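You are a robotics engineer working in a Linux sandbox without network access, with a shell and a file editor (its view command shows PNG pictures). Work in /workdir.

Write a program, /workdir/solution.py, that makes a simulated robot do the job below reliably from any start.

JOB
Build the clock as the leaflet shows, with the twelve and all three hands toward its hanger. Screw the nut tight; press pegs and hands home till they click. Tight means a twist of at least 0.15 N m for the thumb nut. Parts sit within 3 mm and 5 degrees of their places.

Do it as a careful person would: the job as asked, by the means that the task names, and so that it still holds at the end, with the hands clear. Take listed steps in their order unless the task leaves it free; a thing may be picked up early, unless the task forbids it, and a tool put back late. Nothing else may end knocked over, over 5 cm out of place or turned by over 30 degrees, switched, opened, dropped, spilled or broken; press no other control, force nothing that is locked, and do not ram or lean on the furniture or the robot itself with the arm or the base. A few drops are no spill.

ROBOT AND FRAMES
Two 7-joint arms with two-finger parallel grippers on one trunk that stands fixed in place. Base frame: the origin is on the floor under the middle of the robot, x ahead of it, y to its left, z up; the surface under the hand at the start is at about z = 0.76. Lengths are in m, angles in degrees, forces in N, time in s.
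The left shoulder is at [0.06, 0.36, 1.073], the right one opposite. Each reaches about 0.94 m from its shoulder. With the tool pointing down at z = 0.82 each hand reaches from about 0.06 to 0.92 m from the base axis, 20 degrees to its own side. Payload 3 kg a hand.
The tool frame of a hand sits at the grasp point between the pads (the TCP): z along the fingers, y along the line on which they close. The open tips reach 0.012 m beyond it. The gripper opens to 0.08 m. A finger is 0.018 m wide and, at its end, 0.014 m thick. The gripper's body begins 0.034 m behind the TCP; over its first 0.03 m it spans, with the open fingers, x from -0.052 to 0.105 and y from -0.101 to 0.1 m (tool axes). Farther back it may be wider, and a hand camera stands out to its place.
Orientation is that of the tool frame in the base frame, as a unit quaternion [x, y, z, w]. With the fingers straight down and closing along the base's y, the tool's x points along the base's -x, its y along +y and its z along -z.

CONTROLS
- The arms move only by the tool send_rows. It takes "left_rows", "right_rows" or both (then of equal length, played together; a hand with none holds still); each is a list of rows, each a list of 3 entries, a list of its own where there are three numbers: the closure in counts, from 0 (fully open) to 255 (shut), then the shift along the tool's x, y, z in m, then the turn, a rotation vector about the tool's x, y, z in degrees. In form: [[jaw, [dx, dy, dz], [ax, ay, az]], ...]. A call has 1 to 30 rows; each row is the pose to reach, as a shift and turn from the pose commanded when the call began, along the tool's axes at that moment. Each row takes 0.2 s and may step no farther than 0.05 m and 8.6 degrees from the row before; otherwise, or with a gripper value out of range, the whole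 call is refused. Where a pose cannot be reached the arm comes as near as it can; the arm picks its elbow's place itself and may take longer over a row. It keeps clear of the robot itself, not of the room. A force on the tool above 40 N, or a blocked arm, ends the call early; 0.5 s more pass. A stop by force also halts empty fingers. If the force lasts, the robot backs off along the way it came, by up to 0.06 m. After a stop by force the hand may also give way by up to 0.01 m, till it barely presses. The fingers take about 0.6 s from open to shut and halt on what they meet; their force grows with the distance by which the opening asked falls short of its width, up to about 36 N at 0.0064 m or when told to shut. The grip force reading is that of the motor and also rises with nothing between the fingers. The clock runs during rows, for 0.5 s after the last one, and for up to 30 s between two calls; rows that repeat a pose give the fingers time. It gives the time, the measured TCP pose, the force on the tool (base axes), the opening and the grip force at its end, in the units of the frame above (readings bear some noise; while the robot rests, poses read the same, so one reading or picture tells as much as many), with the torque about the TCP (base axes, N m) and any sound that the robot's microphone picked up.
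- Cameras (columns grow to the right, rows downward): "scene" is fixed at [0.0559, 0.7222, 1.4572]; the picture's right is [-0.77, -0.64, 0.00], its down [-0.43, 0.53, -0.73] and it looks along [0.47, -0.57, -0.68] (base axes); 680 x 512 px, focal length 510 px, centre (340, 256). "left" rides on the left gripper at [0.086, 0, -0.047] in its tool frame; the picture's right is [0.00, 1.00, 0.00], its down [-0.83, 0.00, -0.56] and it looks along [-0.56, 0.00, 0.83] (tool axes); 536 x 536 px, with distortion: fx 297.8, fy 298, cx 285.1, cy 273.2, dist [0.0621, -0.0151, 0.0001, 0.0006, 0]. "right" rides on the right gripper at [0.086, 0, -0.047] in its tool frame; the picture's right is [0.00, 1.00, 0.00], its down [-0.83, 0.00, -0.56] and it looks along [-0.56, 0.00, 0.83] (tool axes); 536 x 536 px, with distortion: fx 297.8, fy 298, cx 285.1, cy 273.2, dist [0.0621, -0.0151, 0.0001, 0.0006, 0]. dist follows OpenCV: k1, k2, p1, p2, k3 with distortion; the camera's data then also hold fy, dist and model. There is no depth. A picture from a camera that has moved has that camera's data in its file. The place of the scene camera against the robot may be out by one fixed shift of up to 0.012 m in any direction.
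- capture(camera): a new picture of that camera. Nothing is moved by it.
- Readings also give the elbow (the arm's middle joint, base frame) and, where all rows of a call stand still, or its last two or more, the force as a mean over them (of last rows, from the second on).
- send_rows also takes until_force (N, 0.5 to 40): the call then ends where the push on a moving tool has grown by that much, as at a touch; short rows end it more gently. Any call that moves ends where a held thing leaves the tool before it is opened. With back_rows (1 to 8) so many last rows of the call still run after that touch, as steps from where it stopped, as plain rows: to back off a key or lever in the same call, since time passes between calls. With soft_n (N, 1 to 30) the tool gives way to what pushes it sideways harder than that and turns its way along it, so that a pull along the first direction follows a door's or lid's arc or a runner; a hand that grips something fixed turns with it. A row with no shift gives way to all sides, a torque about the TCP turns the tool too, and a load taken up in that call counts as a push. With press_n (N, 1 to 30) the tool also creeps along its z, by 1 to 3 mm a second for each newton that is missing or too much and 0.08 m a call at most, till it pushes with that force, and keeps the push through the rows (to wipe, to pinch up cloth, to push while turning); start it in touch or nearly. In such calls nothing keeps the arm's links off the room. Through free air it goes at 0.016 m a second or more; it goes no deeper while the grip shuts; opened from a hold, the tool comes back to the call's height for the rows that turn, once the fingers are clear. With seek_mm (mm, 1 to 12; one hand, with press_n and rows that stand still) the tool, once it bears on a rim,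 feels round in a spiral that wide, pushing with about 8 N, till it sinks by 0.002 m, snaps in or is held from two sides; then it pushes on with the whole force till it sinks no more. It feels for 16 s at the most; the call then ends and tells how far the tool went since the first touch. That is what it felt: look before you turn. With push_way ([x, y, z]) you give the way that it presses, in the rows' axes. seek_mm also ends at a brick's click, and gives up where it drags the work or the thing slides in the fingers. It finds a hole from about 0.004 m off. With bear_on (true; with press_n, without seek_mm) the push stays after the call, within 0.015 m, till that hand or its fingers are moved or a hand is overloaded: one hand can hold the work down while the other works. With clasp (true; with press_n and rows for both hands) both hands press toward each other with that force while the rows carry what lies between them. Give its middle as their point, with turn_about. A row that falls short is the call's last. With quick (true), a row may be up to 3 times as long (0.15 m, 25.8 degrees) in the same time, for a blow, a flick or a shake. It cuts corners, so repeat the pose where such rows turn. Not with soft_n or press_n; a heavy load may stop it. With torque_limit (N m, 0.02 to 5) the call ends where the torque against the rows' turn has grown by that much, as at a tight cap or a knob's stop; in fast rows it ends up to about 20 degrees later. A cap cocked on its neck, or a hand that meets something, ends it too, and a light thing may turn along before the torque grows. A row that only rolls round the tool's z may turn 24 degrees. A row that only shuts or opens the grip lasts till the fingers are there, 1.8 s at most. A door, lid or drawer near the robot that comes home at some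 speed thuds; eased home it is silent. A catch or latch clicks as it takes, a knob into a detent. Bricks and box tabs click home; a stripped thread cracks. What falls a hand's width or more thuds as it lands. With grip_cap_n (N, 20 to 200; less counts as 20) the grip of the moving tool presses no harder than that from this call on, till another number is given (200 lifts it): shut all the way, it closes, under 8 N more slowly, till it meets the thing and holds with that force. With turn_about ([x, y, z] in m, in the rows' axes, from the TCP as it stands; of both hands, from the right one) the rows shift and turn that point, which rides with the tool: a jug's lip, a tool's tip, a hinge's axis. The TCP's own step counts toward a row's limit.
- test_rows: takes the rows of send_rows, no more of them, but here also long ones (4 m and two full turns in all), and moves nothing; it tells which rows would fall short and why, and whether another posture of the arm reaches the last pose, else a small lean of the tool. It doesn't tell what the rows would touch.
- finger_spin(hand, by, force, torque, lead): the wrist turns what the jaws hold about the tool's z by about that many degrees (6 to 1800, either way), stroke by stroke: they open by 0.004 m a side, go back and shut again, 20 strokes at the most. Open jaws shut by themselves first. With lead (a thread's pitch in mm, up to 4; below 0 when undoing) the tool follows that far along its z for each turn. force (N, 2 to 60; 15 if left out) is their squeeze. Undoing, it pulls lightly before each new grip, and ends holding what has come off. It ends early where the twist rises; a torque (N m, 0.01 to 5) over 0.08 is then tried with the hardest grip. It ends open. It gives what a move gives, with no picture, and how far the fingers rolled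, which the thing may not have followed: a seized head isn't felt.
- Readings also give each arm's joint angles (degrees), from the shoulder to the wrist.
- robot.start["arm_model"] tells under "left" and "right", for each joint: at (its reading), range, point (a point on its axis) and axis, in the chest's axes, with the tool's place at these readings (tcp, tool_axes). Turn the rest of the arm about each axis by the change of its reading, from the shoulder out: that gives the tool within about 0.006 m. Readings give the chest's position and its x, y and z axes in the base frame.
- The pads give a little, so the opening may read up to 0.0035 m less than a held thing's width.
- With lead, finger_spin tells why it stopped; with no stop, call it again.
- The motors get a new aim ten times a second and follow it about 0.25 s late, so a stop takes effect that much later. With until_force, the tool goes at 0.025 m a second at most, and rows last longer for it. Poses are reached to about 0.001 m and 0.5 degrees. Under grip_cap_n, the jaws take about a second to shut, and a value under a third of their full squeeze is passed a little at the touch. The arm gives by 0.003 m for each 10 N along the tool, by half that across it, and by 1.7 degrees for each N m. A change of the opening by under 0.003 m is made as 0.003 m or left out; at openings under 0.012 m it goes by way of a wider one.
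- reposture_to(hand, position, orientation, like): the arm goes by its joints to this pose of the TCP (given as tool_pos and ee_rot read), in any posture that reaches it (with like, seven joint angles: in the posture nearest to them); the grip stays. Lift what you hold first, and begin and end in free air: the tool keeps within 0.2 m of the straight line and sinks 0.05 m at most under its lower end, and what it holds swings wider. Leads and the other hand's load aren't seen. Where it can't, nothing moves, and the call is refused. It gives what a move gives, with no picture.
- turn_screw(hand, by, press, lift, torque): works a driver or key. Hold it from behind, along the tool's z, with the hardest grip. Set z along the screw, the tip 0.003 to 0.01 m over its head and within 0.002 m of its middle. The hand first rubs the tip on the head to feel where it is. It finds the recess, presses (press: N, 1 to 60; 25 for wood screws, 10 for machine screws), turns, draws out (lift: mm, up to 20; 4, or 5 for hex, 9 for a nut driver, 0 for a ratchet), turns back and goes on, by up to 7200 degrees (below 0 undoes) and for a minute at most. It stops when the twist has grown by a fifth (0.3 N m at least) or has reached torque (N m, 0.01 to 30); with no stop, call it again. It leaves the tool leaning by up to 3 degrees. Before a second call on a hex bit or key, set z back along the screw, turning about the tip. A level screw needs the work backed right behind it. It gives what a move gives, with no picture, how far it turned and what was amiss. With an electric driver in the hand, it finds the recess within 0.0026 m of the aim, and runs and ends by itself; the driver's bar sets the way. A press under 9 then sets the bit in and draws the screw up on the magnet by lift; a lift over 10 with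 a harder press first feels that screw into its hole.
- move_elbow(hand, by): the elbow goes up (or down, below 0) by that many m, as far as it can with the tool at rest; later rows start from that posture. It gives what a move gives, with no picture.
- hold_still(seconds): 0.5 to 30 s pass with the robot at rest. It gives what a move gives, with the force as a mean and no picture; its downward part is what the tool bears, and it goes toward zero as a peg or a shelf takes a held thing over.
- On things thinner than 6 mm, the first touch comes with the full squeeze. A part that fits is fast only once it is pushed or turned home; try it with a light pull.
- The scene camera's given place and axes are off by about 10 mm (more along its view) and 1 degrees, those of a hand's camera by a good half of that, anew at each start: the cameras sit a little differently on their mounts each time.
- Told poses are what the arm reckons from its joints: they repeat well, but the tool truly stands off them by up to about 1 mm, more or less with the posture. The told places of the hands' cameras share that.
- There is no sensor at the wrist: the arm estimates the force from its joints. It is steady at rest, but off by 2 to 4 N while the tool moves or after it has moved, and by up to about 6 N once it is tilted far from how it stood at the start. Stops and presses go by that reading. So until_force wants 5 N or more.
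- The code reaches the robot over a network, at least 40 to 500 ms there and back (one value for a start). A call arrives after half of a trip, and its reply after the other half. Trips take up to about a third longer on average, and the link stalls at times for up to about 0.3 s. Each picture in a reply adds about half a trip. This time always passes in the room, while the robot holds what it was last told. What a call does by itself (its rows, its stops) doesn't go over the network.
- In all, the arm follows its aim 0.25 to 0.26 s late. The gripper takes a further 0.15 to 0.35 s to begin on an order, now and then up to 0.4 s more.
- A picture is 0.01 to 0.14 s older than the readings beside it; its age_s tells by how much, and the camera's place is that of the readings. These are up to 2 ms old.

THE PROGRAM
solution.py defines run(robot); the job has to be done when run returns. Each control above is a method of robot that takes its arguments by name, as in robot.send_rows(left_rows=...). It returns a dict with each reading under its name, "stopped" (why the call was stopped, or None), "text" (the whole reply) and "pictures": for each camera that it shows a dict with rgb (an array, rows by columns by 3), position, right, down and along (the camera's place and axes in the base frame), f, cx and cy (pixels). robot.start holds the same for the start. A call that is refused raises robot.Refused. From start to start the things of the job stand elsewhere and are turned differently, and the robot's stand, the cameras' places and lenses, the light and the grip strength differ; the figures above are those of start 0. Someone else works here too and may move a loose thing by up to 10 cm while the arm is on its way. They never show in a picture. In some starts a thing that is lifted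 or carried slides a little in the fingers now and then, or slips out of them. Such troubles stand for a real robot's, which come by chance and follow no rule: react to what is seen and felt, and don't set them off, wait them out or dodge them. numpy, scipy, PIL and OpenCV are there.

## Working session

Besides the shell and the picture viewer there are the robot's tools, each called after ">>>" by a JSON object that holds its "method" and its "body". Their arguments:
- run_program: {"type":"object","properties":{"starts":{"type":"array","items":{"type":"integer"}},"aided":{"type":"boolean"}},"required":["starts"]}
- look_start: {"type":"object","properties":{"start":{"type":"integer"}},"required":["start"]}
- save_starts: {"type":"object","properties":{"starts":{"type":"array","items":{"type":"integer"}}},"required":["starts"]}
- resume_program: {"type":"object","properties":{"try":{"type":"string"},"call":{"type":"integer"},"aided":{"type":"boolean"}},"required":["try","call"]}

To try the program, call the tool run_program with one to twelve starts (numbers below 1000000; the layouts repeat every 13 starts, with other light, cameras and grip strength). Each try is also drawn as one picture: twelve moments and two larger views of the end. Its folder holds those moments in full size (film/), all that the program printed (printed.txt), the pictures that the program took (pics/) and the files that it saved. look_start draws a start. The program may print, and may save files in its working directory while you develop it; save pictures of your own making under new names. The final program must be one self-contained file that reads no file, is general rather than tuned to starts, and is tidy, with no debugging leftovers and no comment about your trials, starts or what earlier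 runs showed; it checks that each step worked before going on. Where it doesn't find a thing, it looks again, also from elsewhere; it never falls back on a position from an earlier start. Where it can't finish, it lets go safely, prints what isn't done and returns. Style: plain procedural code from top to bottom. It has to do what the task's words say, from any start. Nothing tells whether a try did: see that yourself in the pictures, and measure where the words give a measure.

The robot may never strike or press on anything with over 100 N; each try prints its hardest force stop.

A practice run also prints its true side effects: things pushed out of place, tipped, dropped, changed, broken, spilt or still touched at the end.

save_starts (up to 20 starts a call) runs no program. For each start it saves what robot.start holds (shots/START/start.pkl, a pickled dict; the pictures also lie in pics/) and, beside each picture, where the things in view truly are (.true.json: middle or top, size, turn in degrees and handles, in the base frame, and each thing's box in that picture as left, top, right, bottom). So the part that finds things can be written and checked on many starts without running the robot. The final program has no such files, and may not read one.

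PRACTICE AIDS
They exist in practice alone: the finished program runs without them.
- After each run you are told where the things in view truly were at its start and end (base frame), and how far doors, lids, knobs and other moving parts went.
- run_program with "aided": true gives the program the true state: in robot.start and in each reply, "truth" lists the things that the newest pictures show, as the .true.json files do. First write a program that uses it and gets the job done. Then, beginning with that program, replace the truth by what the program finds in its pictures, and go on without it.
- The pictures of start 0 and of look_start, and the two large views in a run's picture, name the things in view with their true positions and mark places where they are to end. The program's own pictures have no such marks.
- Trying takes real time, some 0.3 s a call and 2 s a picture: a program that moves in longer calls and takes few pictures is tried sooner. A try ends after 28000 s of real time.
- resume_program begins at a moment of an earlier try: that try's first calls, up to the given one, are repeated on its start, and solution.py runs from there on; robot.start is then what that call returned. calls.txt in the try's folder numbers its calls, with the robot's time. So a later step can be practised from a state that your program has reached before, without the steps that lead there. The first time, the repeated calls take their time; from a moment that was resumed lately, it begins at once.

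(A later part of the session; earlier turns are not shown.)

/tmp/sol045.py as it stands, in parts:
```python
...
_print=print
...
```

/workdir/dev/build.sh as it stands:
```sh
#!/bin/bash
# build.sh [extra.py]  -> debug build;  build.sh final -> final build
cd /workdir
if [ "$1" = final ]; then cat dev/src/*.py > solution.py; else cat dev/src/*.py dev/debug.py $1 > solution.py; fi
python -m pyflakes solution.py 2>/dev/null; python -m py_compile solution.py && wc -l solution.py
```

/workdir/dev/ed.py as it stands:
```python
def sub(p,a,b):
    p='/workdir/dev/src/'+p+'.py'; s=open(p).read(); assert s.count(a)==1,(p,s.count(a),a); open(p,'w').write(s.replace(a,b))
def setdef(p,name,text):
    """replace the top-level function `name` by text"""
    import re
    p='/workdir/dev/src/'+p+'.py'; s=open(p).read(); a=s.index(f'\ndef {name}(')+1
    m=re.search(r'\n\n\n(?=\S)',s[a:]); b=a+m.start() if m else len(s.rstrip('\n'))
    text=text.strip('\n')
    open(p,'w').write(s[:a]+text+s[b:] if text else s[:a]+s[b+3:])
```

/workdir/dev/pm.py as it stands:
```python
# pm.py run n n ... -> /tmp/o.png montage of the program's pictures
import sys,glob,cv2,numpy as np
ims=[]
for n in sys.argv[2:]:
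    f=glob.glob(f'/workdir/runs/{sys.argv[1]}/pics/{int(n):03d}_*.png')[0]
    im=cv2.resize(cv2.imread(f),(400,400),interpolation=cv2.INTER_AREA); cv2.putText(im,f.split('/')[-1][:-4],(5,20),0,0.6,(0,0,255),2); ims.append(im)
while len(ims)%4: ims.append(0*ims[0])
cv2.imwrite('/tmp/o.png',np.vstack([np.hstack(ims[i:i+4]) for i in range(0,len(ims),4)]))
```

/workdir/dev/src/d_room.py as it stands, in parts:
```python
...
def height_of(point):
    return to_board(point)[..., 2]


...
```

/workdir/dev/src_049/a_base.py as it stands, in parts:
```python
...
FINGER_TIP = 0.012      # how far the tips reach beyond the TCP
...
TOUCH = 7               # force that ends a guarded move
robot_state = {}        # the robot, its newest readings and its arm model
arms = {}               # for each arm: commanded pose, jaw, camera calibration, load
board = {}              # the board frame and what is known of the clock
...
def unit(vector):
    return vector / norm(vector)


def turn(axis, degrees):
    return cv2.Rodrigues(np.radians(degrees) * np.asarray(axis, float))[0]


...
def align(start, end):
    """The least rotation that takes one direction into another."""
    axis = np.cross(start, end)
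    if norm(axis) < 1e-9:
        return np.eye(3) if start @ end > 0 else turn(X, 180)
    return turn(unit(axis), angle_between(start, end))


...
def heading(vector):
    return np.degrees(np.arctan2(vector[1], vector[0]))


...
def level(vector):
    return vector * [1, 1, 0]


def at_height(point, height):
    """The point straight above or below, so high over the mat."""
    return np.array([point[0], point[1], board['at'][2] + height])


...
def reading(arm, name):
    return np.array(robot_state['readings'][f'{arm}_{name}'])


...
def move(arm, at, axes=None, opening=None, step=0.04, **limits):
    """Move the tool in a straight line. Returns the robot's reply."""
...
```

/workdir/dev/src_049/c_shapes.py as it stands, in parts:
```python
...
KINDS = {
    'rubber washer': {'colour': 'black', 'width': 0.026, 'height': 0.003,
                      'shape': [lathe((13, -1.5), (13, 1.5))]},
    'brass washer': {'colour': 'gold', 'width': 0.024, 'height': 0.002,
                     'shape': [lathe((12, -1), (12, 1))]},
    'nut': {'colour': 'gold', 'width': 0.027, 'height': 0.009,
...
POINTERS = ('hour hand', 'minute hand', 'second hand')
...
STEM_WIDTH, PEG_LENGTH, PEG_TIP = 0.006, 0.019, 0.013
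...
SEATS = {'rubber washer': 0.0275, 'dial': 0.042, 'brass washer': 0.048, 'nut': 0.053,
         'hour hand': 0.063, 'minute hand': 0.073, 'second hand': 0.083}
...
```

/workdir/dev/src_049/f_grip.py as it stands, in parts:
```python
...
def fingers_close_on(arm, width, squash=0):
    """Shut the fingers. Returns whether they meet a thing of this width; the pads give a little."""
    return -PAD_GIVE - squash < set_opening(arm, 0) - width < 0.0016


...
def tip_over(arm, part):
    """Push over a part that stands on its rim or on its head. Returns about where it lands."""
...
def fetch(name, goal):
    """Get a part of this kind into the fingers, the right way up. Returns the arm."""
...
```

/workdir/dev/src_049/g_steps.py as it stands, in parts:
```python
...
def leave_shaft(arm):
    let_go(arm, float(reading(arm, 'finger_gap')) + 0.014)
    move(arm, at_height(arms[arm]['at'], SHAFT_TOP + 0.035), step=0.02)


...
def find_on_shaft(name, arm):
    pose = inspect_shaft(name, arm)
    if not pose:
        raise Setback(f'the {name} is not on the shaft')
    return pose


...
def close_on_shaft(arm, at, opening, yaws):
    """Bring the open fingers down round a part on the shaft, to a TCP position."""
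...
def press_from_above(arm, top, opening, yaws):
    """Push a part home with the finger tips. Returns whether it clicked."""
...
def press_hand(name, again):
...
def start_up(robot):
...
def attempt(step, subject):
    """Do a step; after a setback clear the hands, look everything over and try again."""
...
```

View /tmp/o233.png

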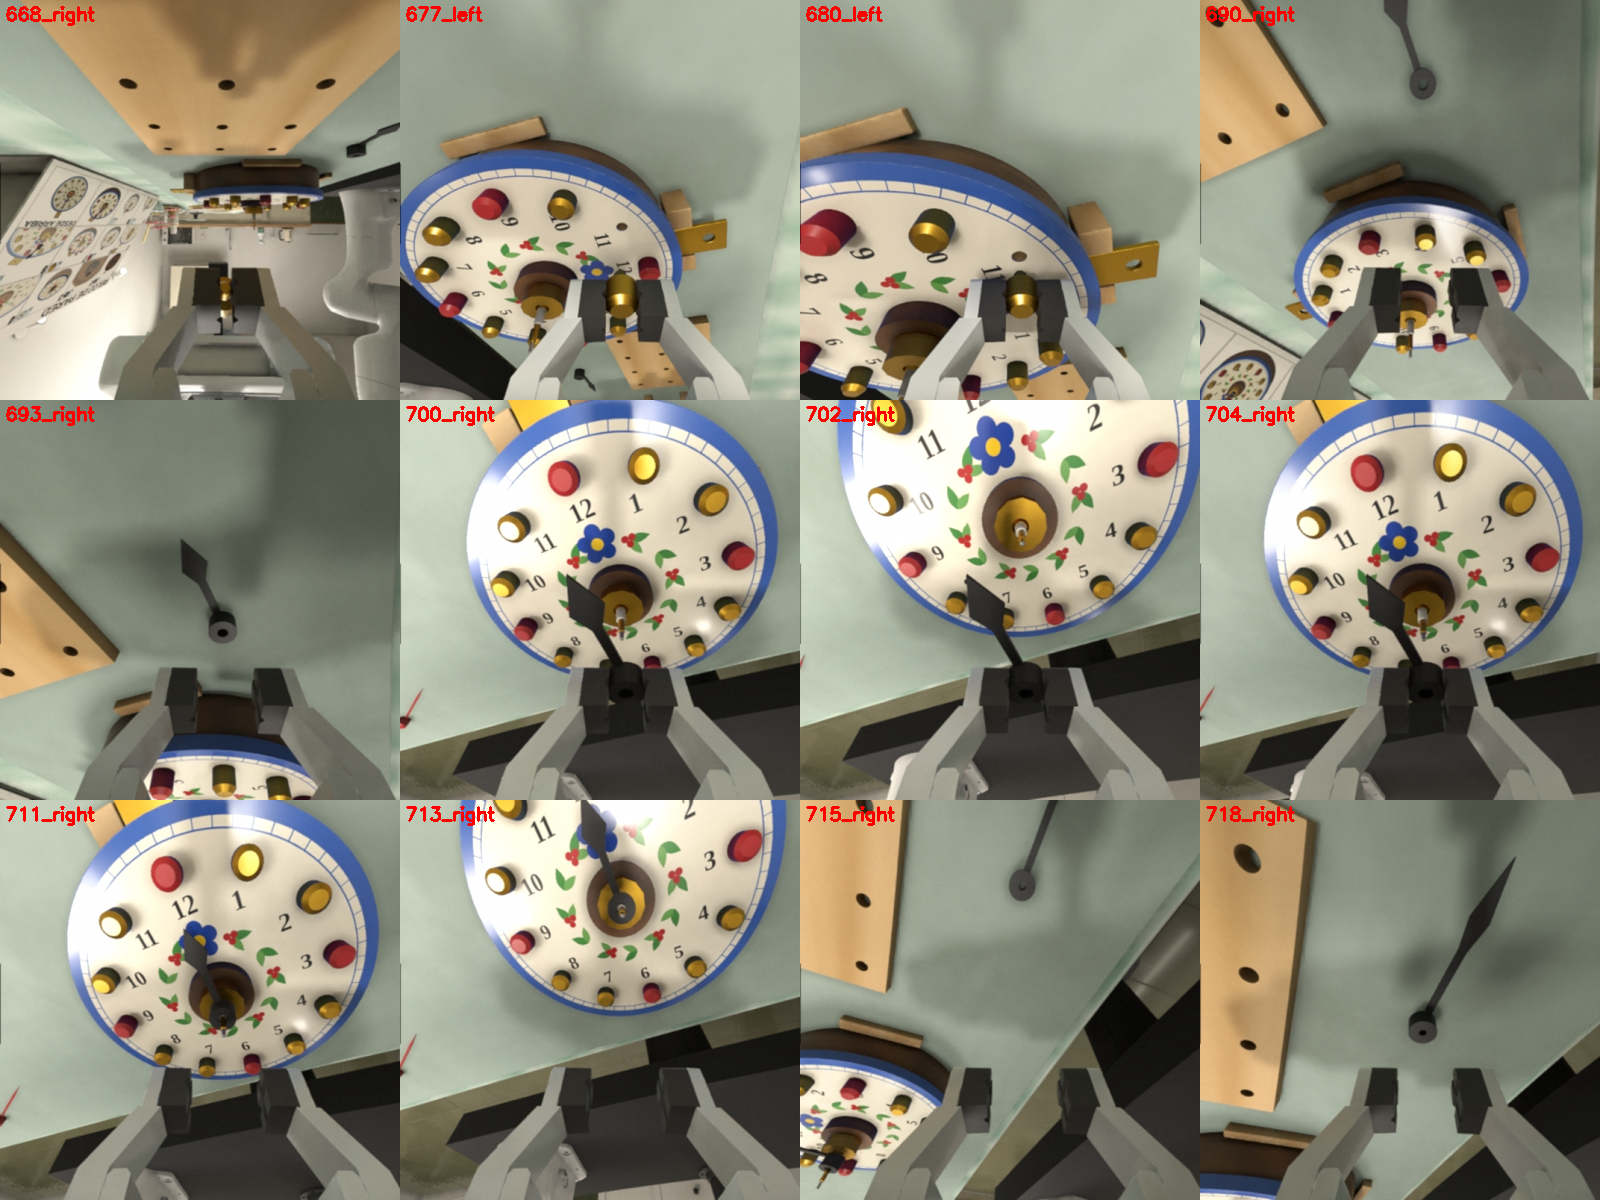

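View /tmp/o228.png

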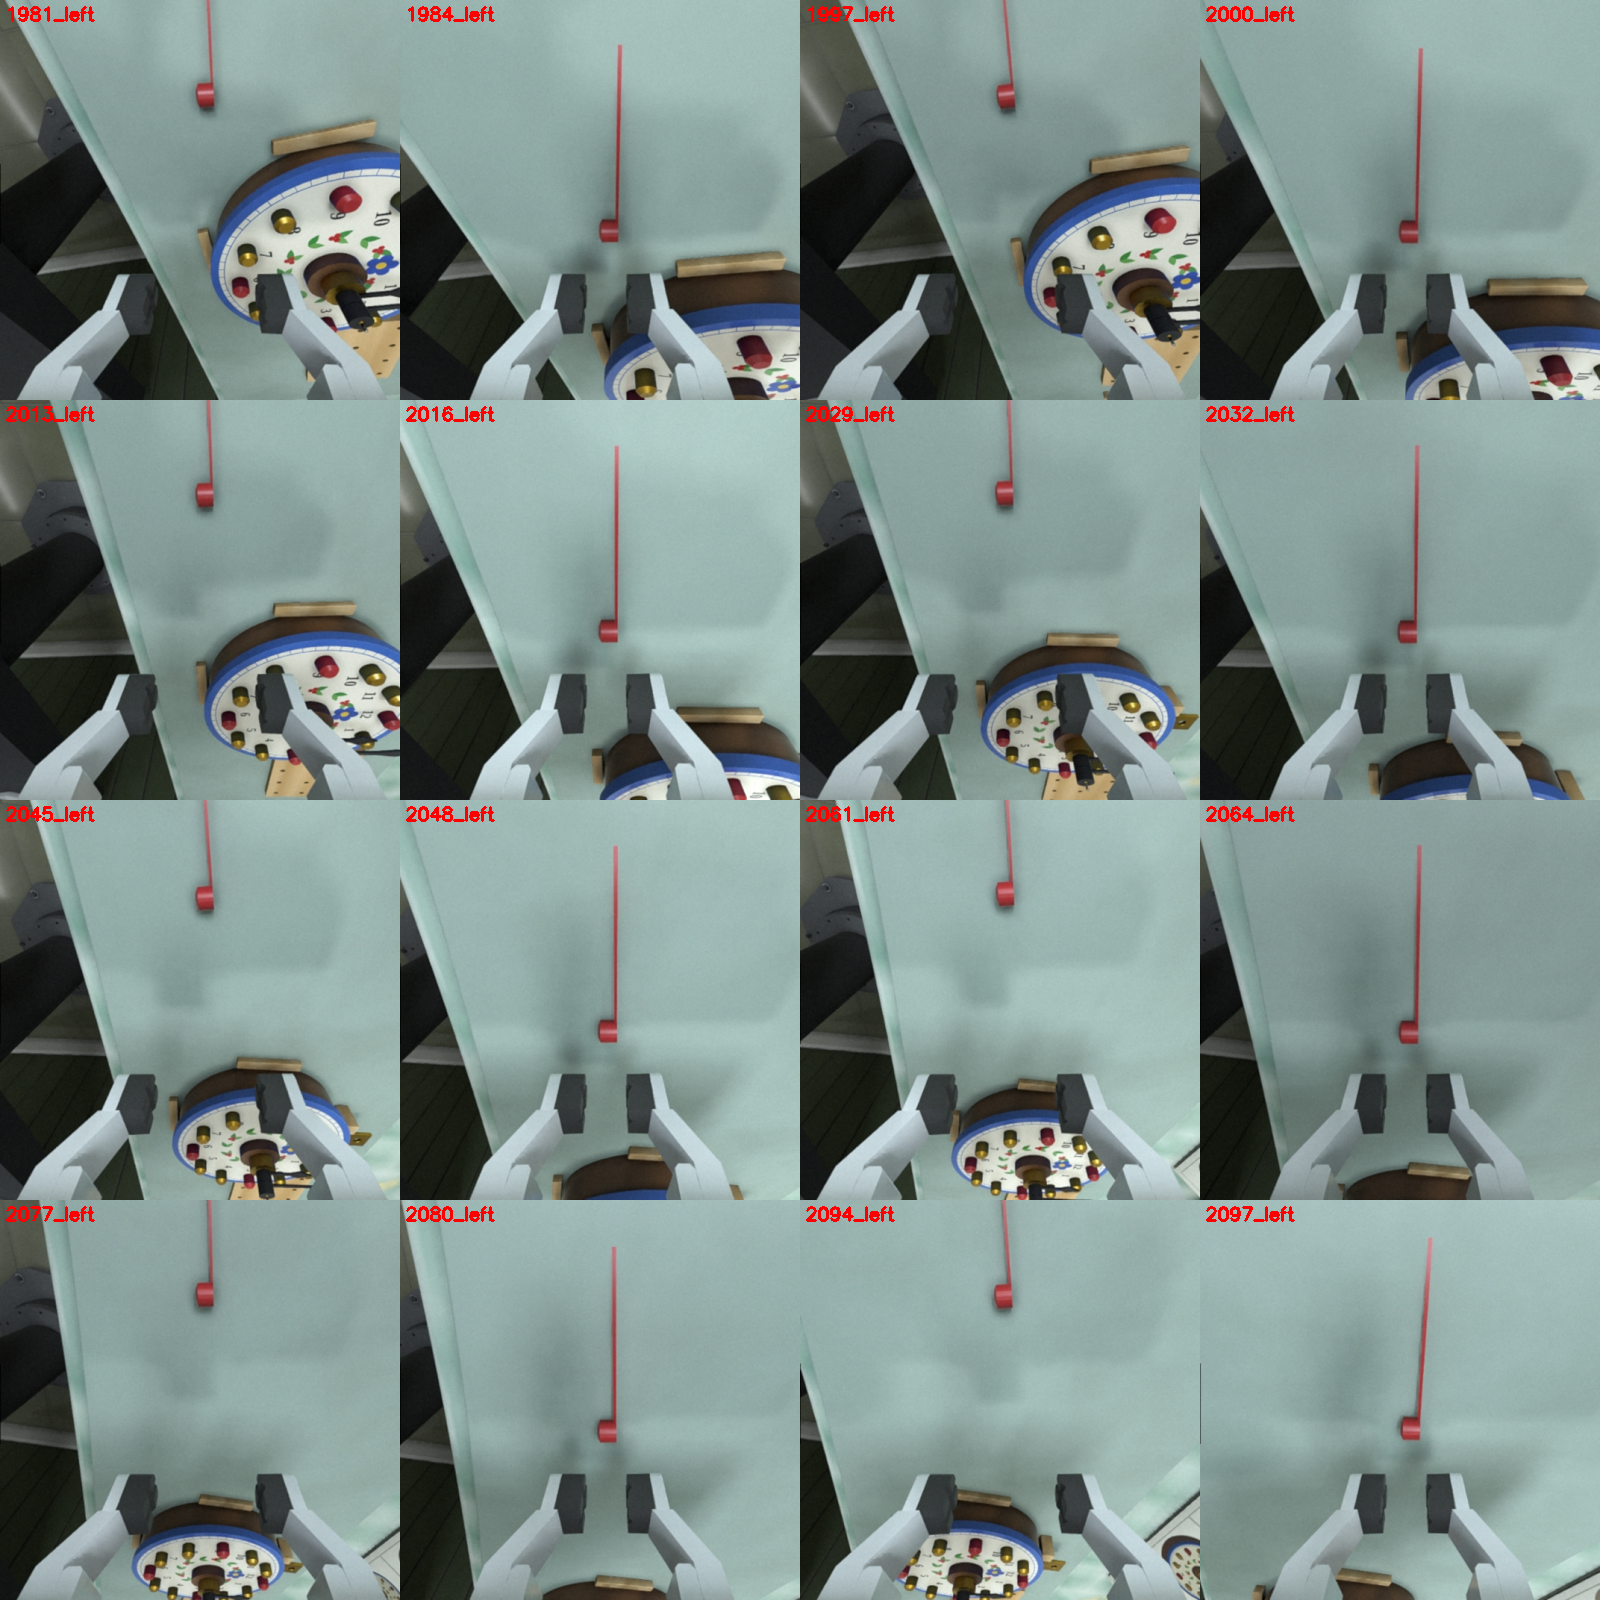

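```bash
cd /workdir; grep -n -i -A3 "hand'" dev/src/c_shapes.py | head -60; grep -n -A14 "^def pointer" dev/src/c_shapes.py; grep -n "FINGER_TIP =\|FINGER_TIP,\|^ATTEMPTS\|ATTEMPTS =\|TOUCH =\|TOUCH,.*=" dev/src/*.py | head; grep -n -A22 "^def gripper_points" dev/src/*.py;  grep -n -A8 "^def attitude" dev/src/*.py; python dev/pm.py 049_start233 713 726 728 730 737 739 750 752 761 763 766 769 775 778 787 789; cp /tmp/o.png /tmp/o233.png; cat runs/049_start233/pics/713_right.json | head -c 600
```

```text
33:    'hour hand': {'colour': 'black', 'width': 0.015, 'height': 0.009,
34-                  'shape': [HUB, blade(-4.5, (0, 2), (30, 1.8)),
35-                            blade(-4.5, (26, 1.5), (36, 5.5), (50, 0))]},
36:    'minute hand': {'colour': 'black', 'width': 0.015, 'height': 0.009,
37-                    'shape': [HUB, blade(-4.5, (0, 2), (50, 1.6)),
38-                              blade(-4.5, (45, 1.5), (58, 4), (80, 0))]},
39:    'second hand': {'colour': 'red', 'width': 0.013, 'height': 0.010,
40-                    'shape': [lathe((6.5, -5), (6.5, 3), (3, 5)), blade(-5, (0, 2), (70, 1.3), (84, 0))]},
41-    'dial': {'colour': 'blue', 'width': 0.042, 'height': 0.010,
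42-             'shape': [lathe((21, -5), (21, 5)), lathe((95, -13), (95, -5))]},
--
44:POINTERS = ('hour hand', 'minute hand', 'second hand')
45-LOOK_ALIKES = {'nut': 'brass washer', 'brass washer': 'nut',
46:               'hour hand': 'minute hand', 'minute hand': 'hour hand',
47:               'red peg': 'second hand', 'second hand': 'red peg'}
48-STEM_WIDTH, PEG_LENGTH, PEG_TIP = 0.006, 0.019, 0.013
49-# How high over the mat the middle of each part sits on the shaft.
50-SEATS = {'rubber washer': 0.0275, 'dial': 0.042, 'brass washer': 0.048, 'nut': 0.053,
51:         'hour hand': 0.063, 'minute hand': 0.073, 'second hand': 0.083}
52-# A blurred edge shows in a mask as this power of the share that the part fills.
53-EDGE_POWER = {'gold': 2.7, 'red': 2.3, 'black': 1.2, 'not white': 1}
54-
dev/src/a_base.py:19:FINGER_TIP = 0.012      # how far the tips reach beyond the TCP
dev/src/a_base.py:21:TOUCH = 7               # force that ends a guarded move
dev/src/g_steps.py:389:    press_peg(arm, 4, press_n=TOUCH, bear_on=True)
dev/src/g_steps.py:491:ATTEMPTS = 8
dev/src/d_room.py:141:def gripper_points(opening):
dev/src/d_room.py-142-    """Points all over the gripper, in the tool frame."""
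dev/src/d_room.py-143-    inner = opening / 2
dev/src/d_room.py-144-    finger = np.r_[grid_points(np.linspace(-0.009, 0.009, 5), inner + np.linspace(0, 0.014, 4), [0.012]),
dev/src/d_room.py-145-                   grid_points([-0.009, 0, 0.009], [inner, inner + 0.015], [0.004, -0.004]),
dev/src/d_room.py-146-                   grid_points([-0.011, 0, 0.011], [inner + 0.012, inner + 0.022], [-0.016]),
dev/src/d_room.py-147-                   grid_points([-0.012, 0, 0.012], [inner + 0.03], [-0.028])]
dev/src/d_room.py-148-    return np.r_[finger, finger * [1, -1, 1],
dev/src/d_room.py-149-                 grid_points(np.linspace(-0.032, 0.032, 5), np.linspace(-0.101, 0.101, 13), [-0.034]),
dev/src/d_room.py-150-                 grid_points([-0.032, 0.032], [-0.101, 0.101], [-0.09]),
dev/src/d_room.py-151-                 grid_points([-0.052], np.linspace(-0.04, 0.04, 5), [-0.06, -0.095]),
dev/src/d_room.py-152-                 grid_points([0.07, 0.088, 0.105], [-0.016, 0, 0.016], [-0.03])]
dev/src/d_room.py-153-
dev/src/d_room.py-154-
dev/src/d_room.py-155-def carried_points(arm):
dev/src/d_room.py-156-    """Points on the gripper as it stands and on its load, in the tool frame."""
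dev/src/d_room.py-157-    points = gripper_points(max(float(reading(arm, 'finger_gap')), 0.02))
dev/src/d_room.py-158-    load = arms[arm]['load']
dev/src/d_room.py-159-    if load:
dev/src/d_room.py-160-        outline = np.concatenate(KINDS[load['kind']]['shape'])
dev/src/d_room.py-161-        points = np.r_[points, outline @ load['axes'].T + load['at']]
dev/src/d_room.py-162-    return points
dev/src/d_room.py-163-
dev/src/a_base.py:47:def attitude(yaw, pitch=0, roll=0):
dev/src/a_base.py-48-    """Tool axes. All zero: fingers down, camera toward the robot. Pitch lifts the camera."""
dev/src/a_base.py-49-    return turn(Z, yaw) @ np.diag([-1., 1., -1.]) @ turn(Y, pitch) @ turn(X, roll)
dev/src/a_base.py-50-
dev/src/a_base.py-51-
dev/src/a_base.py-52-def align(start, end):
dev/src/a_base.py-53-    """The least rotation that takes one direction into another."""
dev/src/a_base.py-54-    axis = np.cross(start, end)
dev/src/a_base.py-55-    if norm(axis) < 1e-9:
{"position": [0.5049, -0.0126, 0.963], "right": [-0.3727, -0.928, -0.0041], "down": [-0.7687, 0.3062, 0.5614], "along": [-0.5198, 0.2123, -0.8276], "f": 297.8, "cx": 285.1, "cy": 273.2, "fy": 298.0, "dist": [0.0621, -0.0151, 0.0001, 0.0006, 0], "model": "radial", "age_s": 0.037}
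```

View /tmp/o233.png

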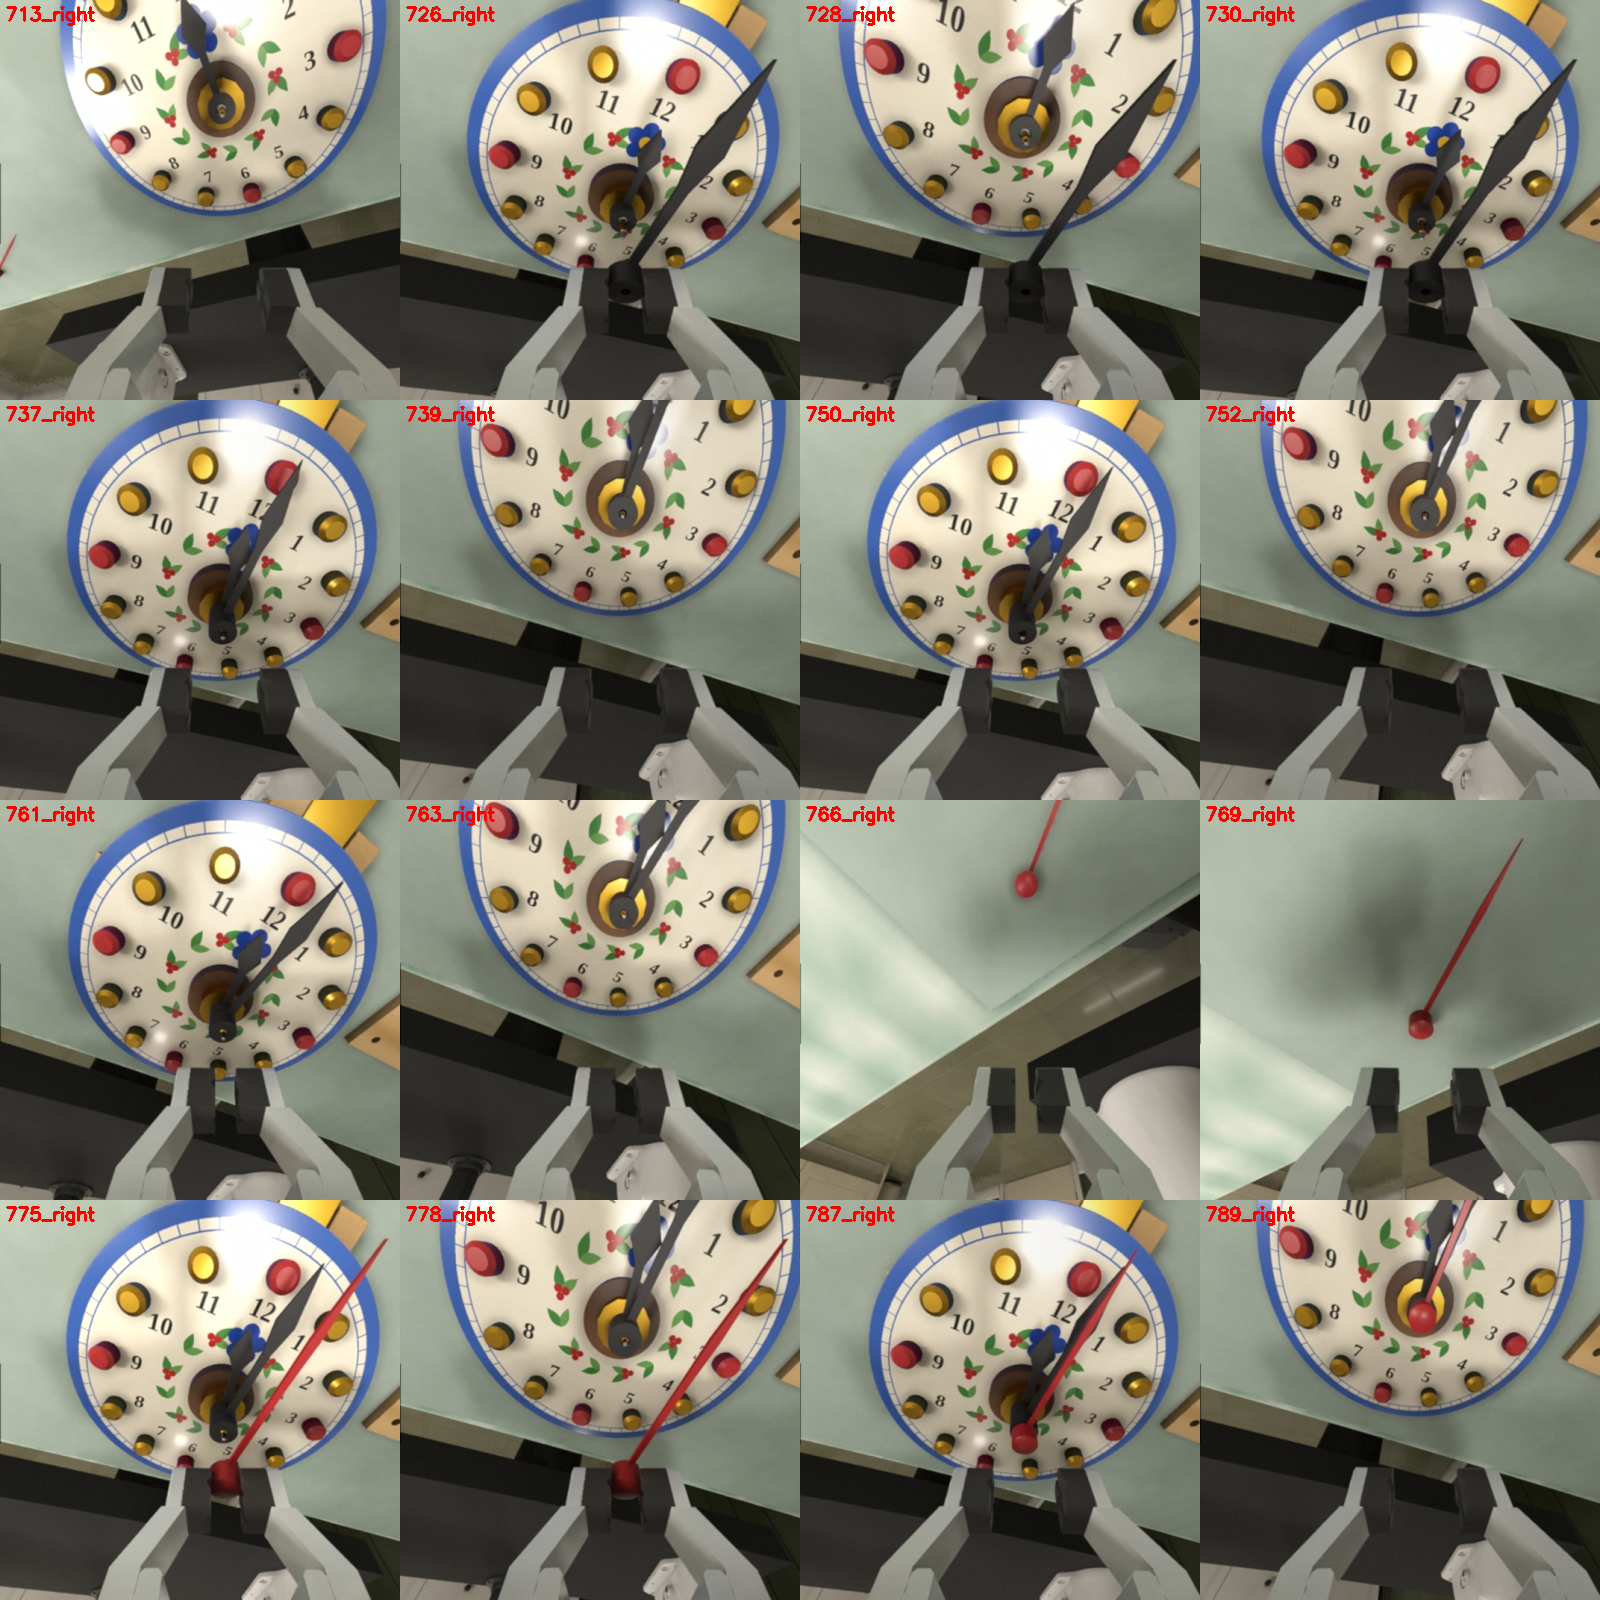

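```bash
cd /workdir; sed -n 653,662p runs/049_start233/calls.txt | tr '\n' ';'; echo; sed -n 676,712p runs/049_start233/calls.txt | tr '\n' ';'; cat dev/debug.py; sed -n 494,521p dev/src/g_steps.py; grep -n -A22 "^def call\|^def move\|^def stand\|^def set_opening\|^def check_load" dev/src/a_base.py | head -150; grep -ln "turn_to_hanger" dev/*.py | head -20
```

```text
653 1295.0 s send_rows;654 1297.9 s send_rows;655 1300.4 s send_rows;656 1302.3 s send_rows;657 1303.8 s send_rows;658 1305.0 s reposture_to;659 1305.3 s capture;660 1306.8 s send_rows;661 1307.2 s capture;662 1309.7 s reposture_to;
676 1330.0 s send_rows;677 1330.4 s capture;678 1332.0 s send_rows;679 1334.0 s send_rows;680 1336.5 s send_rows;681 1339.0 s send_rows;682 1340.2 s send_rows;683 1341.4 s reposture_to;684 1341.7 s capture;685 1343.2 s send_rows;686 1343.6 s capture;687 1345.2 s send_rows;688 1346.8 s reposture_to;689 1347.2 s capture;690 1348.5 s send_rows;691 1350.7 s send_rows;692 1352.2 s send_rows;693 1353.3 s send_rows;694 1354.8 s send_rows;695 1356.1 s send_rows;696 1357.2 s reposture_to;697 1357.6 s capture;698 1359.1 s send_rows;699 1359.5 s capture;700 1361.6 s send_rows;701 1363.2 s reposture_to;702 1363.5 s capture;703 1364.8 s send_rows;704 1367.4 s send_rows;705 1369.9 s send_rows;706 1371.3 s send_rows;707 1372.4 s reposture_to;708 1372.8 s capture;709 1374.3 s send_rows;710 1374.7 s capture;711 1377.2 s reposture_to;712 1380.7 s reposture_to;

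# ================= development hooks (not part of the final program)
import pickle as _pk, time as _tm, traceback as _tb
_log=open('log.txt','w',buffering=1); _D={'n':0,'calls':0,'t0':_tm.time(),'truth':None}
np.set_printoptions(suppress=True,precision=4,linewidth=200)
def _L(*a): print(f"[{_D['calls']} {robot_state['readings']['time']:.0f}s {_tm.time()-_D['t0']:.0f}w]",*a,file=_log)
def _mm(v): return str((np.asarray(v)*1000).round(1).tolist())
_call=call
def call(control,**k):
    _D['calls']+=1
    r=_call(control,**k)
    if control=='capture': _D['truth']=r.get('truth'); _D['rgb']=r['pictures'][k['camera']]['rgb']
    else:
        x=[l[:200] for l in r['text'].split('\n') if not any(l.startswith(p) for p in ('left','right','chest','time','stops so'))]
        h=k.get('hand') or ('left' if 'left_rows' in k else 'right')
        if x or 'press_n' in k: _L('   ',control,h,{a:b for a,b in k.items() if a in ('press_n','seek_mm','until_force')},r[h+'_tool_pos'],'F',r[h+'_force'],'gap',r[h+'_finger_gap'],x)
    return r
_look=look
def look(arm):
    v=_look(arm); _D['n']+=1; v['n']=_D['n']; v['truth']=_D['truth']
    d={k:x for k,x in v.items() if k not in ('rgb','open')}
    d.update(png=cv2.imencode('.png',_D['rgb'][...,::-1])[1],arms=arms,board=board,parts=parts,call=_D['calls'],joints={h:reading(h,'joint angles') for h in ARMS})
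    _pk.dump(d,open(f"v{_D['n']:03d}.pkl",'wb')); return v
def _centre(name,at,axes):
    if 'peg' in name: return at-0.0035*axes[:,2]
    if name in POINTERS: return at+axes[:,0]*{'hour hand':.0213,'minute hand':.0363,'second hand':.0388}[name]
    return at-0.004*Z if name=='dial' else at
def _err(name,at,axes,truth=None):
    c=_centre(name,at,axes); key={'gold peg':'gold hour','red peg':'red hour'}.get(name,name)
    T=[t for t in (truth or _D['truth'] or []) if key in t['name'] and 'centre' in t]
    s=f"{name} b{_mm(to_board(at))} up{axes[2,2]:.2f} hd{heading(axes[:,0] if name in POINTERS or name=='dial' else -axes[:,2]):.1f}"
    if T:
        t=min(T,key=lambda t:norm(c-t['centre'])); s+=f" err{_mm(c-t['centre'])} true yaw{wrap(t.get('yaw',0)+90):.0f} tilt{t.get('tilt')}"
    return s
def _wrap(name,after=None,before=None):
    f=globals()[name]
    def g(*a,**k):
        if before: before(*a,**k)
        t=_tm.process_time(); r=f(*a,**k)
        if after: _L(name,f'v{_D["n"]} {_tm.process_time()-t:.1f}c',after(r,*a,**k))
        return r
    globals()[name]=g
def _held(arm):
    l=arms[arm]['load']; return f"{arm} hold{_mm(l['at'])} ax{l['axes'][:,2].round(2)} "+_err(l['kind'],arms[arm]['at']+arms[arm]['axes']@l['at'],arms[arm]['axes']@l['axes'])
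def _ypr(R): y,p,r=Rotation.from_matrix(R@np.diag([-1.,1,-1])).as_euler('ZYX',degrees=True); return [round(y),round(p),round(-r)]
_wrap('calibrate',lambda r,h:f"{h} {_mm(arms[h]['calibration'][:3])} {arms[h]['calibration'][3:].round(2)} off{_mm(arms[h]['offset'])} board{board['at']} {heading(board['axes'][:,0]):.2f}")
_wrap('list_parts',lambda _r,r:''.join('\n      '+_err(p['kind'],p['at'],p['axes'],[t for v in r for t in v['truth'] or []])+f" q{p.get('quality',0):.2f}" for p in parts))
_wrap('look_again',lambda r,p,v:_err(p['kind'],p['at'],p['axes'])+f" q{p.get('quality',0):.2f} n{len(v)}")
_wrap('plan_grip',lambda r,*a:r and f"{r['arm']} {r['use']} c{r['cost']:.1f} {_ypr(r['axes'])} b{_mm(to_board(r['at']))} w{r['width']} o{r['opening']:.3f}")
_wrap('pick_up',lambda r,*a,**k:f"{a[1]['arm']} {a[1]['use']} gap {reading(a[1]['arm'],'finger_gap')}")
_wrap('look_again_at_dial',lambda r,p,v:_err(p['kind'],p['at'],p['axes']))
_wrap('see_load',lambda r,v:_held(v['arm']),lambda v:_L('  prior',_held(v['arm'])))
_wrap('see_held_dial',lambda r,v:_held(v['arm']),lambda v:_L('  prior',_held(v['arm'])))
_wrap('locate_shaft',lambda r,*a:f"{r} {board['shaft']}")
_wrap('locate_hanger',lambda r,*a:f"{r} {heading(board['hanger']):.2f}")
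_wrap('track_dial',lambda r,*a:f"{board['face']} {board['twelve']:.2f}")
_wrap('seen_on_shaft',lambda r,n,v:r and _err(n,*r))
_wrap('peg_stands',lambda r,a,h:f"{h} {r}")
for _n in ('put_down','hand_over','press_from_above','turn_to_hanger','tip_over','step_aside'): _wrap(_n,lambda r,*a:f"{a[0]} {r}")
_wrap('attempt',lambda r,s,x:f"==== {s.__name__} {x} {r}")
_print=print
def print(*a,**k):
    if 'file' not in k: _L('PRINT',*a,'' if _tb.format_exc().startswith(('NoneType')) or 'Setback:' in _tb.format_exc().splitlines()[-1] else _tb.format_exc())
    _print(*a,**k)
_run=run
def run(robot):
    try: _run(robot)
    except Exception: _print(_tb.format_exc()[-1200:]); _L(_tb.format_exc())
_wrap('measure_clock',lambda r,a:_err('dial',*r)+f" hanger{heading(board['hanger']):.1f} shaft{board['shaft']}")
def _hole_err(arm):
    T=_D['truth'] or []; l=arms[arm]['load']; c=arms[arm]['at']+arms[arm]['axes']@l['at']
    P=[t for t in T if 'hour peg' in t['name'] and 'centre' in t]; D=[t for t in T if 'dial' in t['name'] and 'centre' in t]
    if not P or not D: return ''
    p=min(P,key=lambda t:norm(c-t['centre'])); h=min((np.array(D[0]['centre'])+turn(Z,D[0]['yaw']+90)@x for x in DIAL_HOLES),key=lambda h:norm(level(h-c)))
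    tip=arms[arm]['at']+arms[arm]['axes']@tip_of_peg(arm); mine=min((hole_at(k) for k in range(12)),key=lambda h:norm(level(h-c)))
    return f" true peg-hole{_mm(arms[arm]['axes'].T@level(p['centre']-h))} mine tip-hole{_mm(arms[arm]['axes'].T@(tip-mine))}"
_wrap('see_tip',lambda r,v:_held(v['arm'])+_hole_err(v['arm']))
_wrap('touch_with_peg',lambda r,a,s:f"{r:.4f} miss{_mm(arms[a]['axes'].T@(arms[a]['at']+arms[a]['axes']@tip_of_peg(a)-s))}")
_wrap('shove',lambda r,p:p['kind'])
_wrap('plan_shove',lambda r,p:r and f"{r[0]} {_ypr(r[1])} {_mm(to_board(r[2]))} {_mm(to_board(r[3]))}")
def start_up(robot):
    start = robot.start
    robot_state.update(robot=robot, readings=dict(start), model=start['arm_model'], clicks=0,
                       chest_at=np.array(start['chest position']), chest_axes=np.transpose(start['chest axes']))
    parts.clear()
    board.clear()
    board.update({'fitted': {}, 'pegs': [], 'failed grips': [], 'tried places': [], 'blocked': [],
                  'last arm': 'right'})
    for arm in ARMS:
        at, axes = tool_pose(arm)
        arms[arm] = {'at': at, 'axes': axes, 'aim': axes, 'jaw': 0, 'load': None,
                     'mount': axes.T @ told_axes(start['pictures'][arm]), 'calibration': np.zeros(6),
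                     'offset': np.zeros(3), 'balance': np.ones(3, np.float32)}


def take_stock(_, again):
    """Find the board, set up both cameras, and find the clock and its loose parts."""
    find_board()
    for arm in ARMS:
        calibrate(arm)
    views = look_over()
    near_shaft = sorted(views, key=lambda view: norm(camera_pose(view)[0] - board['shaft']))[:3]
    if not locate_shaft(near_shaft, 0.02):
        raise Setback('the shaft is not in sight')
    if not any(locate_hanger(view) for view in near_shaft):
        raise Setback('the hanger is not in sight')
    list_parts(views)

95:def call(control, **arguments):
96-    robot = robot_state['robot']
97-    try:
98-        reply = getattr(robot, control)(**arguments)
99-    except robot.Refused as refusal:
100-        raise Setback(f'{control} was refused: {refusal}') from None
101-    robot_state['readings'].update(reply)
102-    robot_state['clicks'] += any(word in line for line in reply.get('text', '').splitlines()
103-                                 if line.startswith('heard') for word in ('snap', 'click'))
104-    return reply
105-
106-
107-def reading(arm, name):
108-    return np.array(robot_state['readings'][f'{arm}_{name}'])
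109-
110-
111-def tool_pose(arm):
112-    return reading(arm, 'tool_pos'), Rotation.from_quat(reading(arm, 'ee_rot')).as_matrix()
113-
114-
115-def forward(arm, joints):
116-    """The tool pose for these joint angles, with a point on each joint's axis and that axis."""
117-    model = robot_state['model'][arm]
--
178:def move(arm, at, axes=None, opening=None, step=0.04, **limits):
179-    """Move the tool in a straight line. Returns the robot's reply."""
180-    state = arms[arm]
181-    if opening is not None:
182-        state['jaw'] = jaw_count(opening)
183-    if axes is not None:
184-        state['aim'] = axes
185-    shift = state['axes'].T @ (at - state['at'])
186-    spin = rotation_vector(state['axes'].T @ state['aim'])
187-    count = int(np.clip(np.ceil(max(norm(shift) / step, norm(spin) / 8)), 1, 30))
188-    rows = [[state['jaw'], (shift * k / count).tolist(), (spin * k / count).tolist()]
189-            for k in range(1, count + 1)]
190-    reply = call('send_rows', **{f'{arm}_rows': rows}, **limits)
191-    adopt_pose(arm)
192-    if not reply['stopped'] and norm(state['at'] - at) < 0.003:
193-        state['at'], state['axes'] = at, state['aim']
194-    return reply
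195-
196-
197:def stand(arm, count=1, **limits):
198-    """Send rows that keep the pose, for the fingers or for a press."""
199-    rows = [[arms[arm]['jaw'], [0, 0, 0], [0, 0, 0]]] * count
200-    reply = call('send_rows', **{f'{arm}_rows': rows}, **limits)
201-    if reply['stopped'] or 'press_n' in limits:
202-        adopt_pose(arm)
203-    return reply
204-
205-
206:def set_opening(arm, opening):
207-    """Open or shut the fingers. Returns the gap that they then have."""
208-    arms[arm]['jaw'] = jaw_count(opening)
209-    stand(arm)
210-    return float(reading(arm, 'finger_gap'))
211-
212-
213-def back_off(arm, distance):
214-    """Draw the tool back along its own axis."""
215-    return move(arm, arms[arm]['at'] - distance * arms[arm]['aim'][:, 2])
dev/debug.py
dev/e1.py
dev/solution_046.py
dev/solution_049.py
```

```bash
cd /workdir/dev; cat > /tmp/e.py <<'EOF'
import sys; sys.path.insert(0,'/workdir/dev')
from ed import *
setdef('f_grip','tip_over','''def tip_over(arm, part):
    """Push over a part that stands on its rim or on its head. Returns about where it lands."""
    kind, axis, closing = KINDS[part['kind']], part['axes'][:, 2], unit(level(arms[arm]['aim'][:, 1]))
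    if 'peg' in part['kind']:
        way, height, half = -np.sign(closing @ board['axes'][:, 0] + 1e-6) * closing, 0.015, STEM_WIDTH / 2
    else:
        way, height, half = -unit(level(axis)), max(kind['height'] + 0.0015, kind['width'] / 2), kind['height'] / 2
    push = (1.25 if 'peg' in part['kind'] else 0.75) * kind['width'] * way
    if part['kind'] in POINTERS:
        # A hub is too long to fall by a level push. The pad meets it low and lifts that end.
        height, push = kind['width'] / 2 - 0.002, 0.015 * way + 0.010 * Z
    start = at_height(part['at'], height + FINGER_TIP)
    move(arm, start, align(arms[arm]['aim'][:, 2], -Z) @ arms[arm]['aim'])
    touch = start + (0.0225 - half) * way
    if part['kind'] in POINTERS:
        move(arm, touch - 0.001 * way, step=0.004, until_force=TOUCH)
    move(arm, touch + push, step=0.004, until_force=TOUCH)
    return at_height(part['at'] + way * 0.85 * kind['width'], kind['height'] / 2)
''')
EOF
python /tmp/e.py
cat > t50.py <<'EOF'

def _tr(name):
    return [(t['name'],t.get('centre'),t.get('yaw'),t.get('tilt')) for t in (_D['truth'] or []) if name in t['name']]
def _stage(robot):
    start_up(robot)
    attempt(take_stock,None)
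    side=[p for p in parts if p['kind']=='second hand' and abs(p['axes'][2,2])<0.75]
    if side:
        try:
            global _n
            _pd=globals()['put_down']; cnt=[0]
            def pd(arm):
                _pd(arm); cnt[0]+=1
                if cnt[0]>=4: raise KeyError('enough')
            globals()['put_down']=pd
            arm=fetch('second hand',board['shaft'])
            _print('FETCHED after',cnt[0],'put-downs')
        except Exception as e: _print('ENDED',repr(e))
        return
    name='hour hand'
    press_hand(name,False); arm=board['last arm']; pose=board['fitted'][name]
    _print('fitted',heading(pose[1][:,0]),'clicks',robot_state['clicks'],_tr(name))
    at,axes=pose
    grip=at_height(board['shaft'],height_of(at)+0.011)
    close_on_shaft(arm,grip,0.027,heading(axes[:,0])+np.array([22.5,-22.5,157.5,-157.5]))
    _print('closed',fingers_close_on(arm,0.015),reading(arm,'ft_torque'))
    for k in range(3):
        r=move(arm,arms[arm]['at'],turn(Z,4)@arms[arm]['aim'],torque_limit=0.3)
        _print('turn',k,r['stopped'],reading(arm,'ft_torque'),reading(arm,'finger_gap'),robot_state['clicks'])
    leave_shaft(arm)
    pose=find_on_shaft(name,arm)
    _print('after',heading(pose[1][:,0]),height_of(pose[0]),'clicks',robot_state['clicks'],_tr(name))
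    _print('press again',press_from_above(arm,at_height(board['shaft'],SEATS[name]+0.0045),0.008,range(0,360,30)))
def run(robot):
    try: _stage(robot)
    except Exception: _print(_tb.format_exc()[-1200:])
EOF
cd ..; dev/build.sh dev/t50.py
```

```text
2600 solution.py
```

>>> {"method": "run_program", "body": {"starts": [228,233], "aided": true}}

```text
start 228: the program ran to its end; ended at 225 s after 116 calls; force stops 0; side effects: none; picture: runs/050_start228/film.png
truly, at the start (base frame, m): rubber washer middle [0.645, -0.27, 0.779], turned -90.0 degrees; clock dial middle [0.591, 0.441, 0.778], turned -7.0 degrees; brass washer middle [0.585, -0.27, 0.779], turned -90.0 degrees; thumb nut middle [0.506, -0.327, 0.77], turned 106.0 degrees; gold hour peg middle [0.428, -0.177, 0.776], turned 151.0 degrees; gold hour peg middle [0.722, -0.075, 0.776], turned 39.0 degrees; red hour peg middle [0.553, -0.126, 0.776], turned 104.0 degrees; gold hour peg middle [0.477, -0.145, 0.776], turned 177.0 degrees; gold hour peg middle [0.658, -0.335, 0.769], turned -77.0 degrees; red hour peg middle [0.734, -0.317, 0.776], turned 68.0 degrees; gold hour peg middle [0.63, -0.147, 0.781], turned -90.0 degrees; gold hour peg middle [0.586, -0.103, 0.781], turned -90.0 degrees; red hour peg middle [0.769, 0.119, 0.767], turned 47.0 degrees; gold hour peg middle [0.566, -0.36, 0.767], turned 142.0 degrees; gold hour peg middle [0.437, -0.235, 0.776], turned 95.0 degrees; red hour peg middle [0.783, -0.132, 0.767], turned 172.0 degrees
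truly, at the end (base frame, m): rubber washer middle [0.645, -0.27, 0.779], turned -90.0 degrees; clock dial middle [0.591, 0.441, 0.778], turned -7.0 degrees; brass washer middle [0.585, -0.27, 0.779], turned -90.0 degrees; thumb nut middle [0.506, -0.327, 0.77], turned 106.0 degrees; gold hour peg middle [0.424, -0.175, 0.776], turned 152.0 degrees; gold hour peg middle [0.725, -0.072, 0.776], turned 45.0 degrees; red hour peg middle [0.552, -0.122, 0.776], turned 106.0 degrees; gold hour peg middle [0.473, -0.145, 0.776], turned -178.0 degrees; gold hour peg middle [0.658, -0.335, 0.769], turned -77.0 degrees; red hour peg middle [0.735, -0.314, 0.776], turned 70.0 degrees; gold hour peg middle [0.63, -0.147, 0.781], turned -90.0 degrees; gold hour peg middle [0.586, -0.103, 0.781], turned -90.0 degrees; red hour peg middle [0.769, 0.119, 0.767], turned 47.0 degrees; gold hour peg middle [0.566, -0.36, 0.767], turned 142.0 degrees; gold hour peg middle [0.441, -0.232, 0.776], turned 33.0 degrees; red hour peg middle [0.783, -0.132, 0.767], turned 172.0 degrees
ENDED KeyError('enough')

start 233: the program ran to its end; ended at 146 s after 78 calls; force stops 0; side effects: none; picture: runs/050_start233/film.png
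truly, at the start (base frame, m): rubber washer middle [0.545, -0.37, 0.779], turned -90.0 degrees; clock dial middle [0.552, 0.344, 0.778], turned -79.0 degrees; brass washer middle [0.485, -0.37, 0.779], turned -90.0 degrees; thumb nut middle [0.594, -0.343, 0.773], turned 160.0 degrees; gold hour peg middle [0.486, -0.159, 0.781], turned -90.0 degrees; gold hour peg middle [0.606, -0.191, 0.776], turned -8.0 degrees; red hour peg middle [0.346, 0.032, 0.776], turned 125.0 degrees; gold hour peg middle [0.486, -0.247, 0.781], turned -90.0 degrees; gold hour peg middle [0.514, -0.463, 0.767], turned -178.0 degrees; red hour peg middle [0.379, -0.36, 0.776], turned 111.0 degrees; gold hour peg middle [0.328, -0.283, 0.776], turned 93.0 degrees; gold hour peg middle [0.486, -0.203, 0.781], turned -90.0 degrees; red hour peg middle [0.703, -0.192, 0.767], turned 112.0 degrees; gold hour peg middle [0.623, -0.413, 0.776], turned 80.0 degrees; gold hour peg middle [0.53, -0.159, 0.781], turned -90.0 degrees; red hour peg middle [0.635, -0.105, 0.776], turned 12.0 degrees
truly, at the end (base frame, m): rubber washer middle [0.545, -0.37, 0.779], turned -90.0 degrees; clock dial middle [0.552, 0.344, 0.778], turned -79.0 degrees; brass washer middle [0.485, -0.37, 0.779], turned -90.0 degrees; thumb nut middle [0.594, -0.343, 0.773], turned 160.0 degrees; gold hour peg middle [0.486, -0.159, 0.781], turned -90.0 degrees; gold hour peg middle [0.606, -0.191, 0.776], turned -8.0 degrees; red hour peg middle [0.346, 0.032, 0.776], turned 125.0 degrees; gold hour peg middle [0.486, -0.247, 0.781], turned -90.0 degrees; gold hour peg middle [0.514, -0.463, 0.767], turned -178.0 degrees; red hour peg middle [0.379, -0.36, 0.776], turned 111.0 degrees; gold hour peg middle [0.328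, -0.283, 0.776], turned 93.0 degrees; gold hour peg middle [0.486, -0.203, 0.781], turned -90.0 degrees; red hour peg middle [0.703, -0.192, 0.767], turned 112.0 degrees; gold hour peg middle [0.623, -0.413, 0.776], turned 80.0 degrees; gold hour peg middle [0.53, -0.159, 0.781], turned -90.0 degrees; red hour peg middle [0.635, -0.105, 0.776], turned 12.0 degrees
Traceback (most recent call last):
  File "solution.py", line 2599, in run
    try: _stage(robot)
         ~~~~~~^^^^^^^
  File "solution.py", line 2585, in _stage
    press_hand(name,False); arm=board['last arm']; pose=board['fitted'][name]
    ~~~~~~~~~~^^^^^^^^^^^^
  File "solution.py", line 2257, in press_hand
    pose = find_on_shaft(name, arm)
  File "solution.py", line 2071, in find_on_shaft
    raise Setback(f'the {name} is not on the shaft')
<run_path>.Setback: the hour hand is not on the shaft
```

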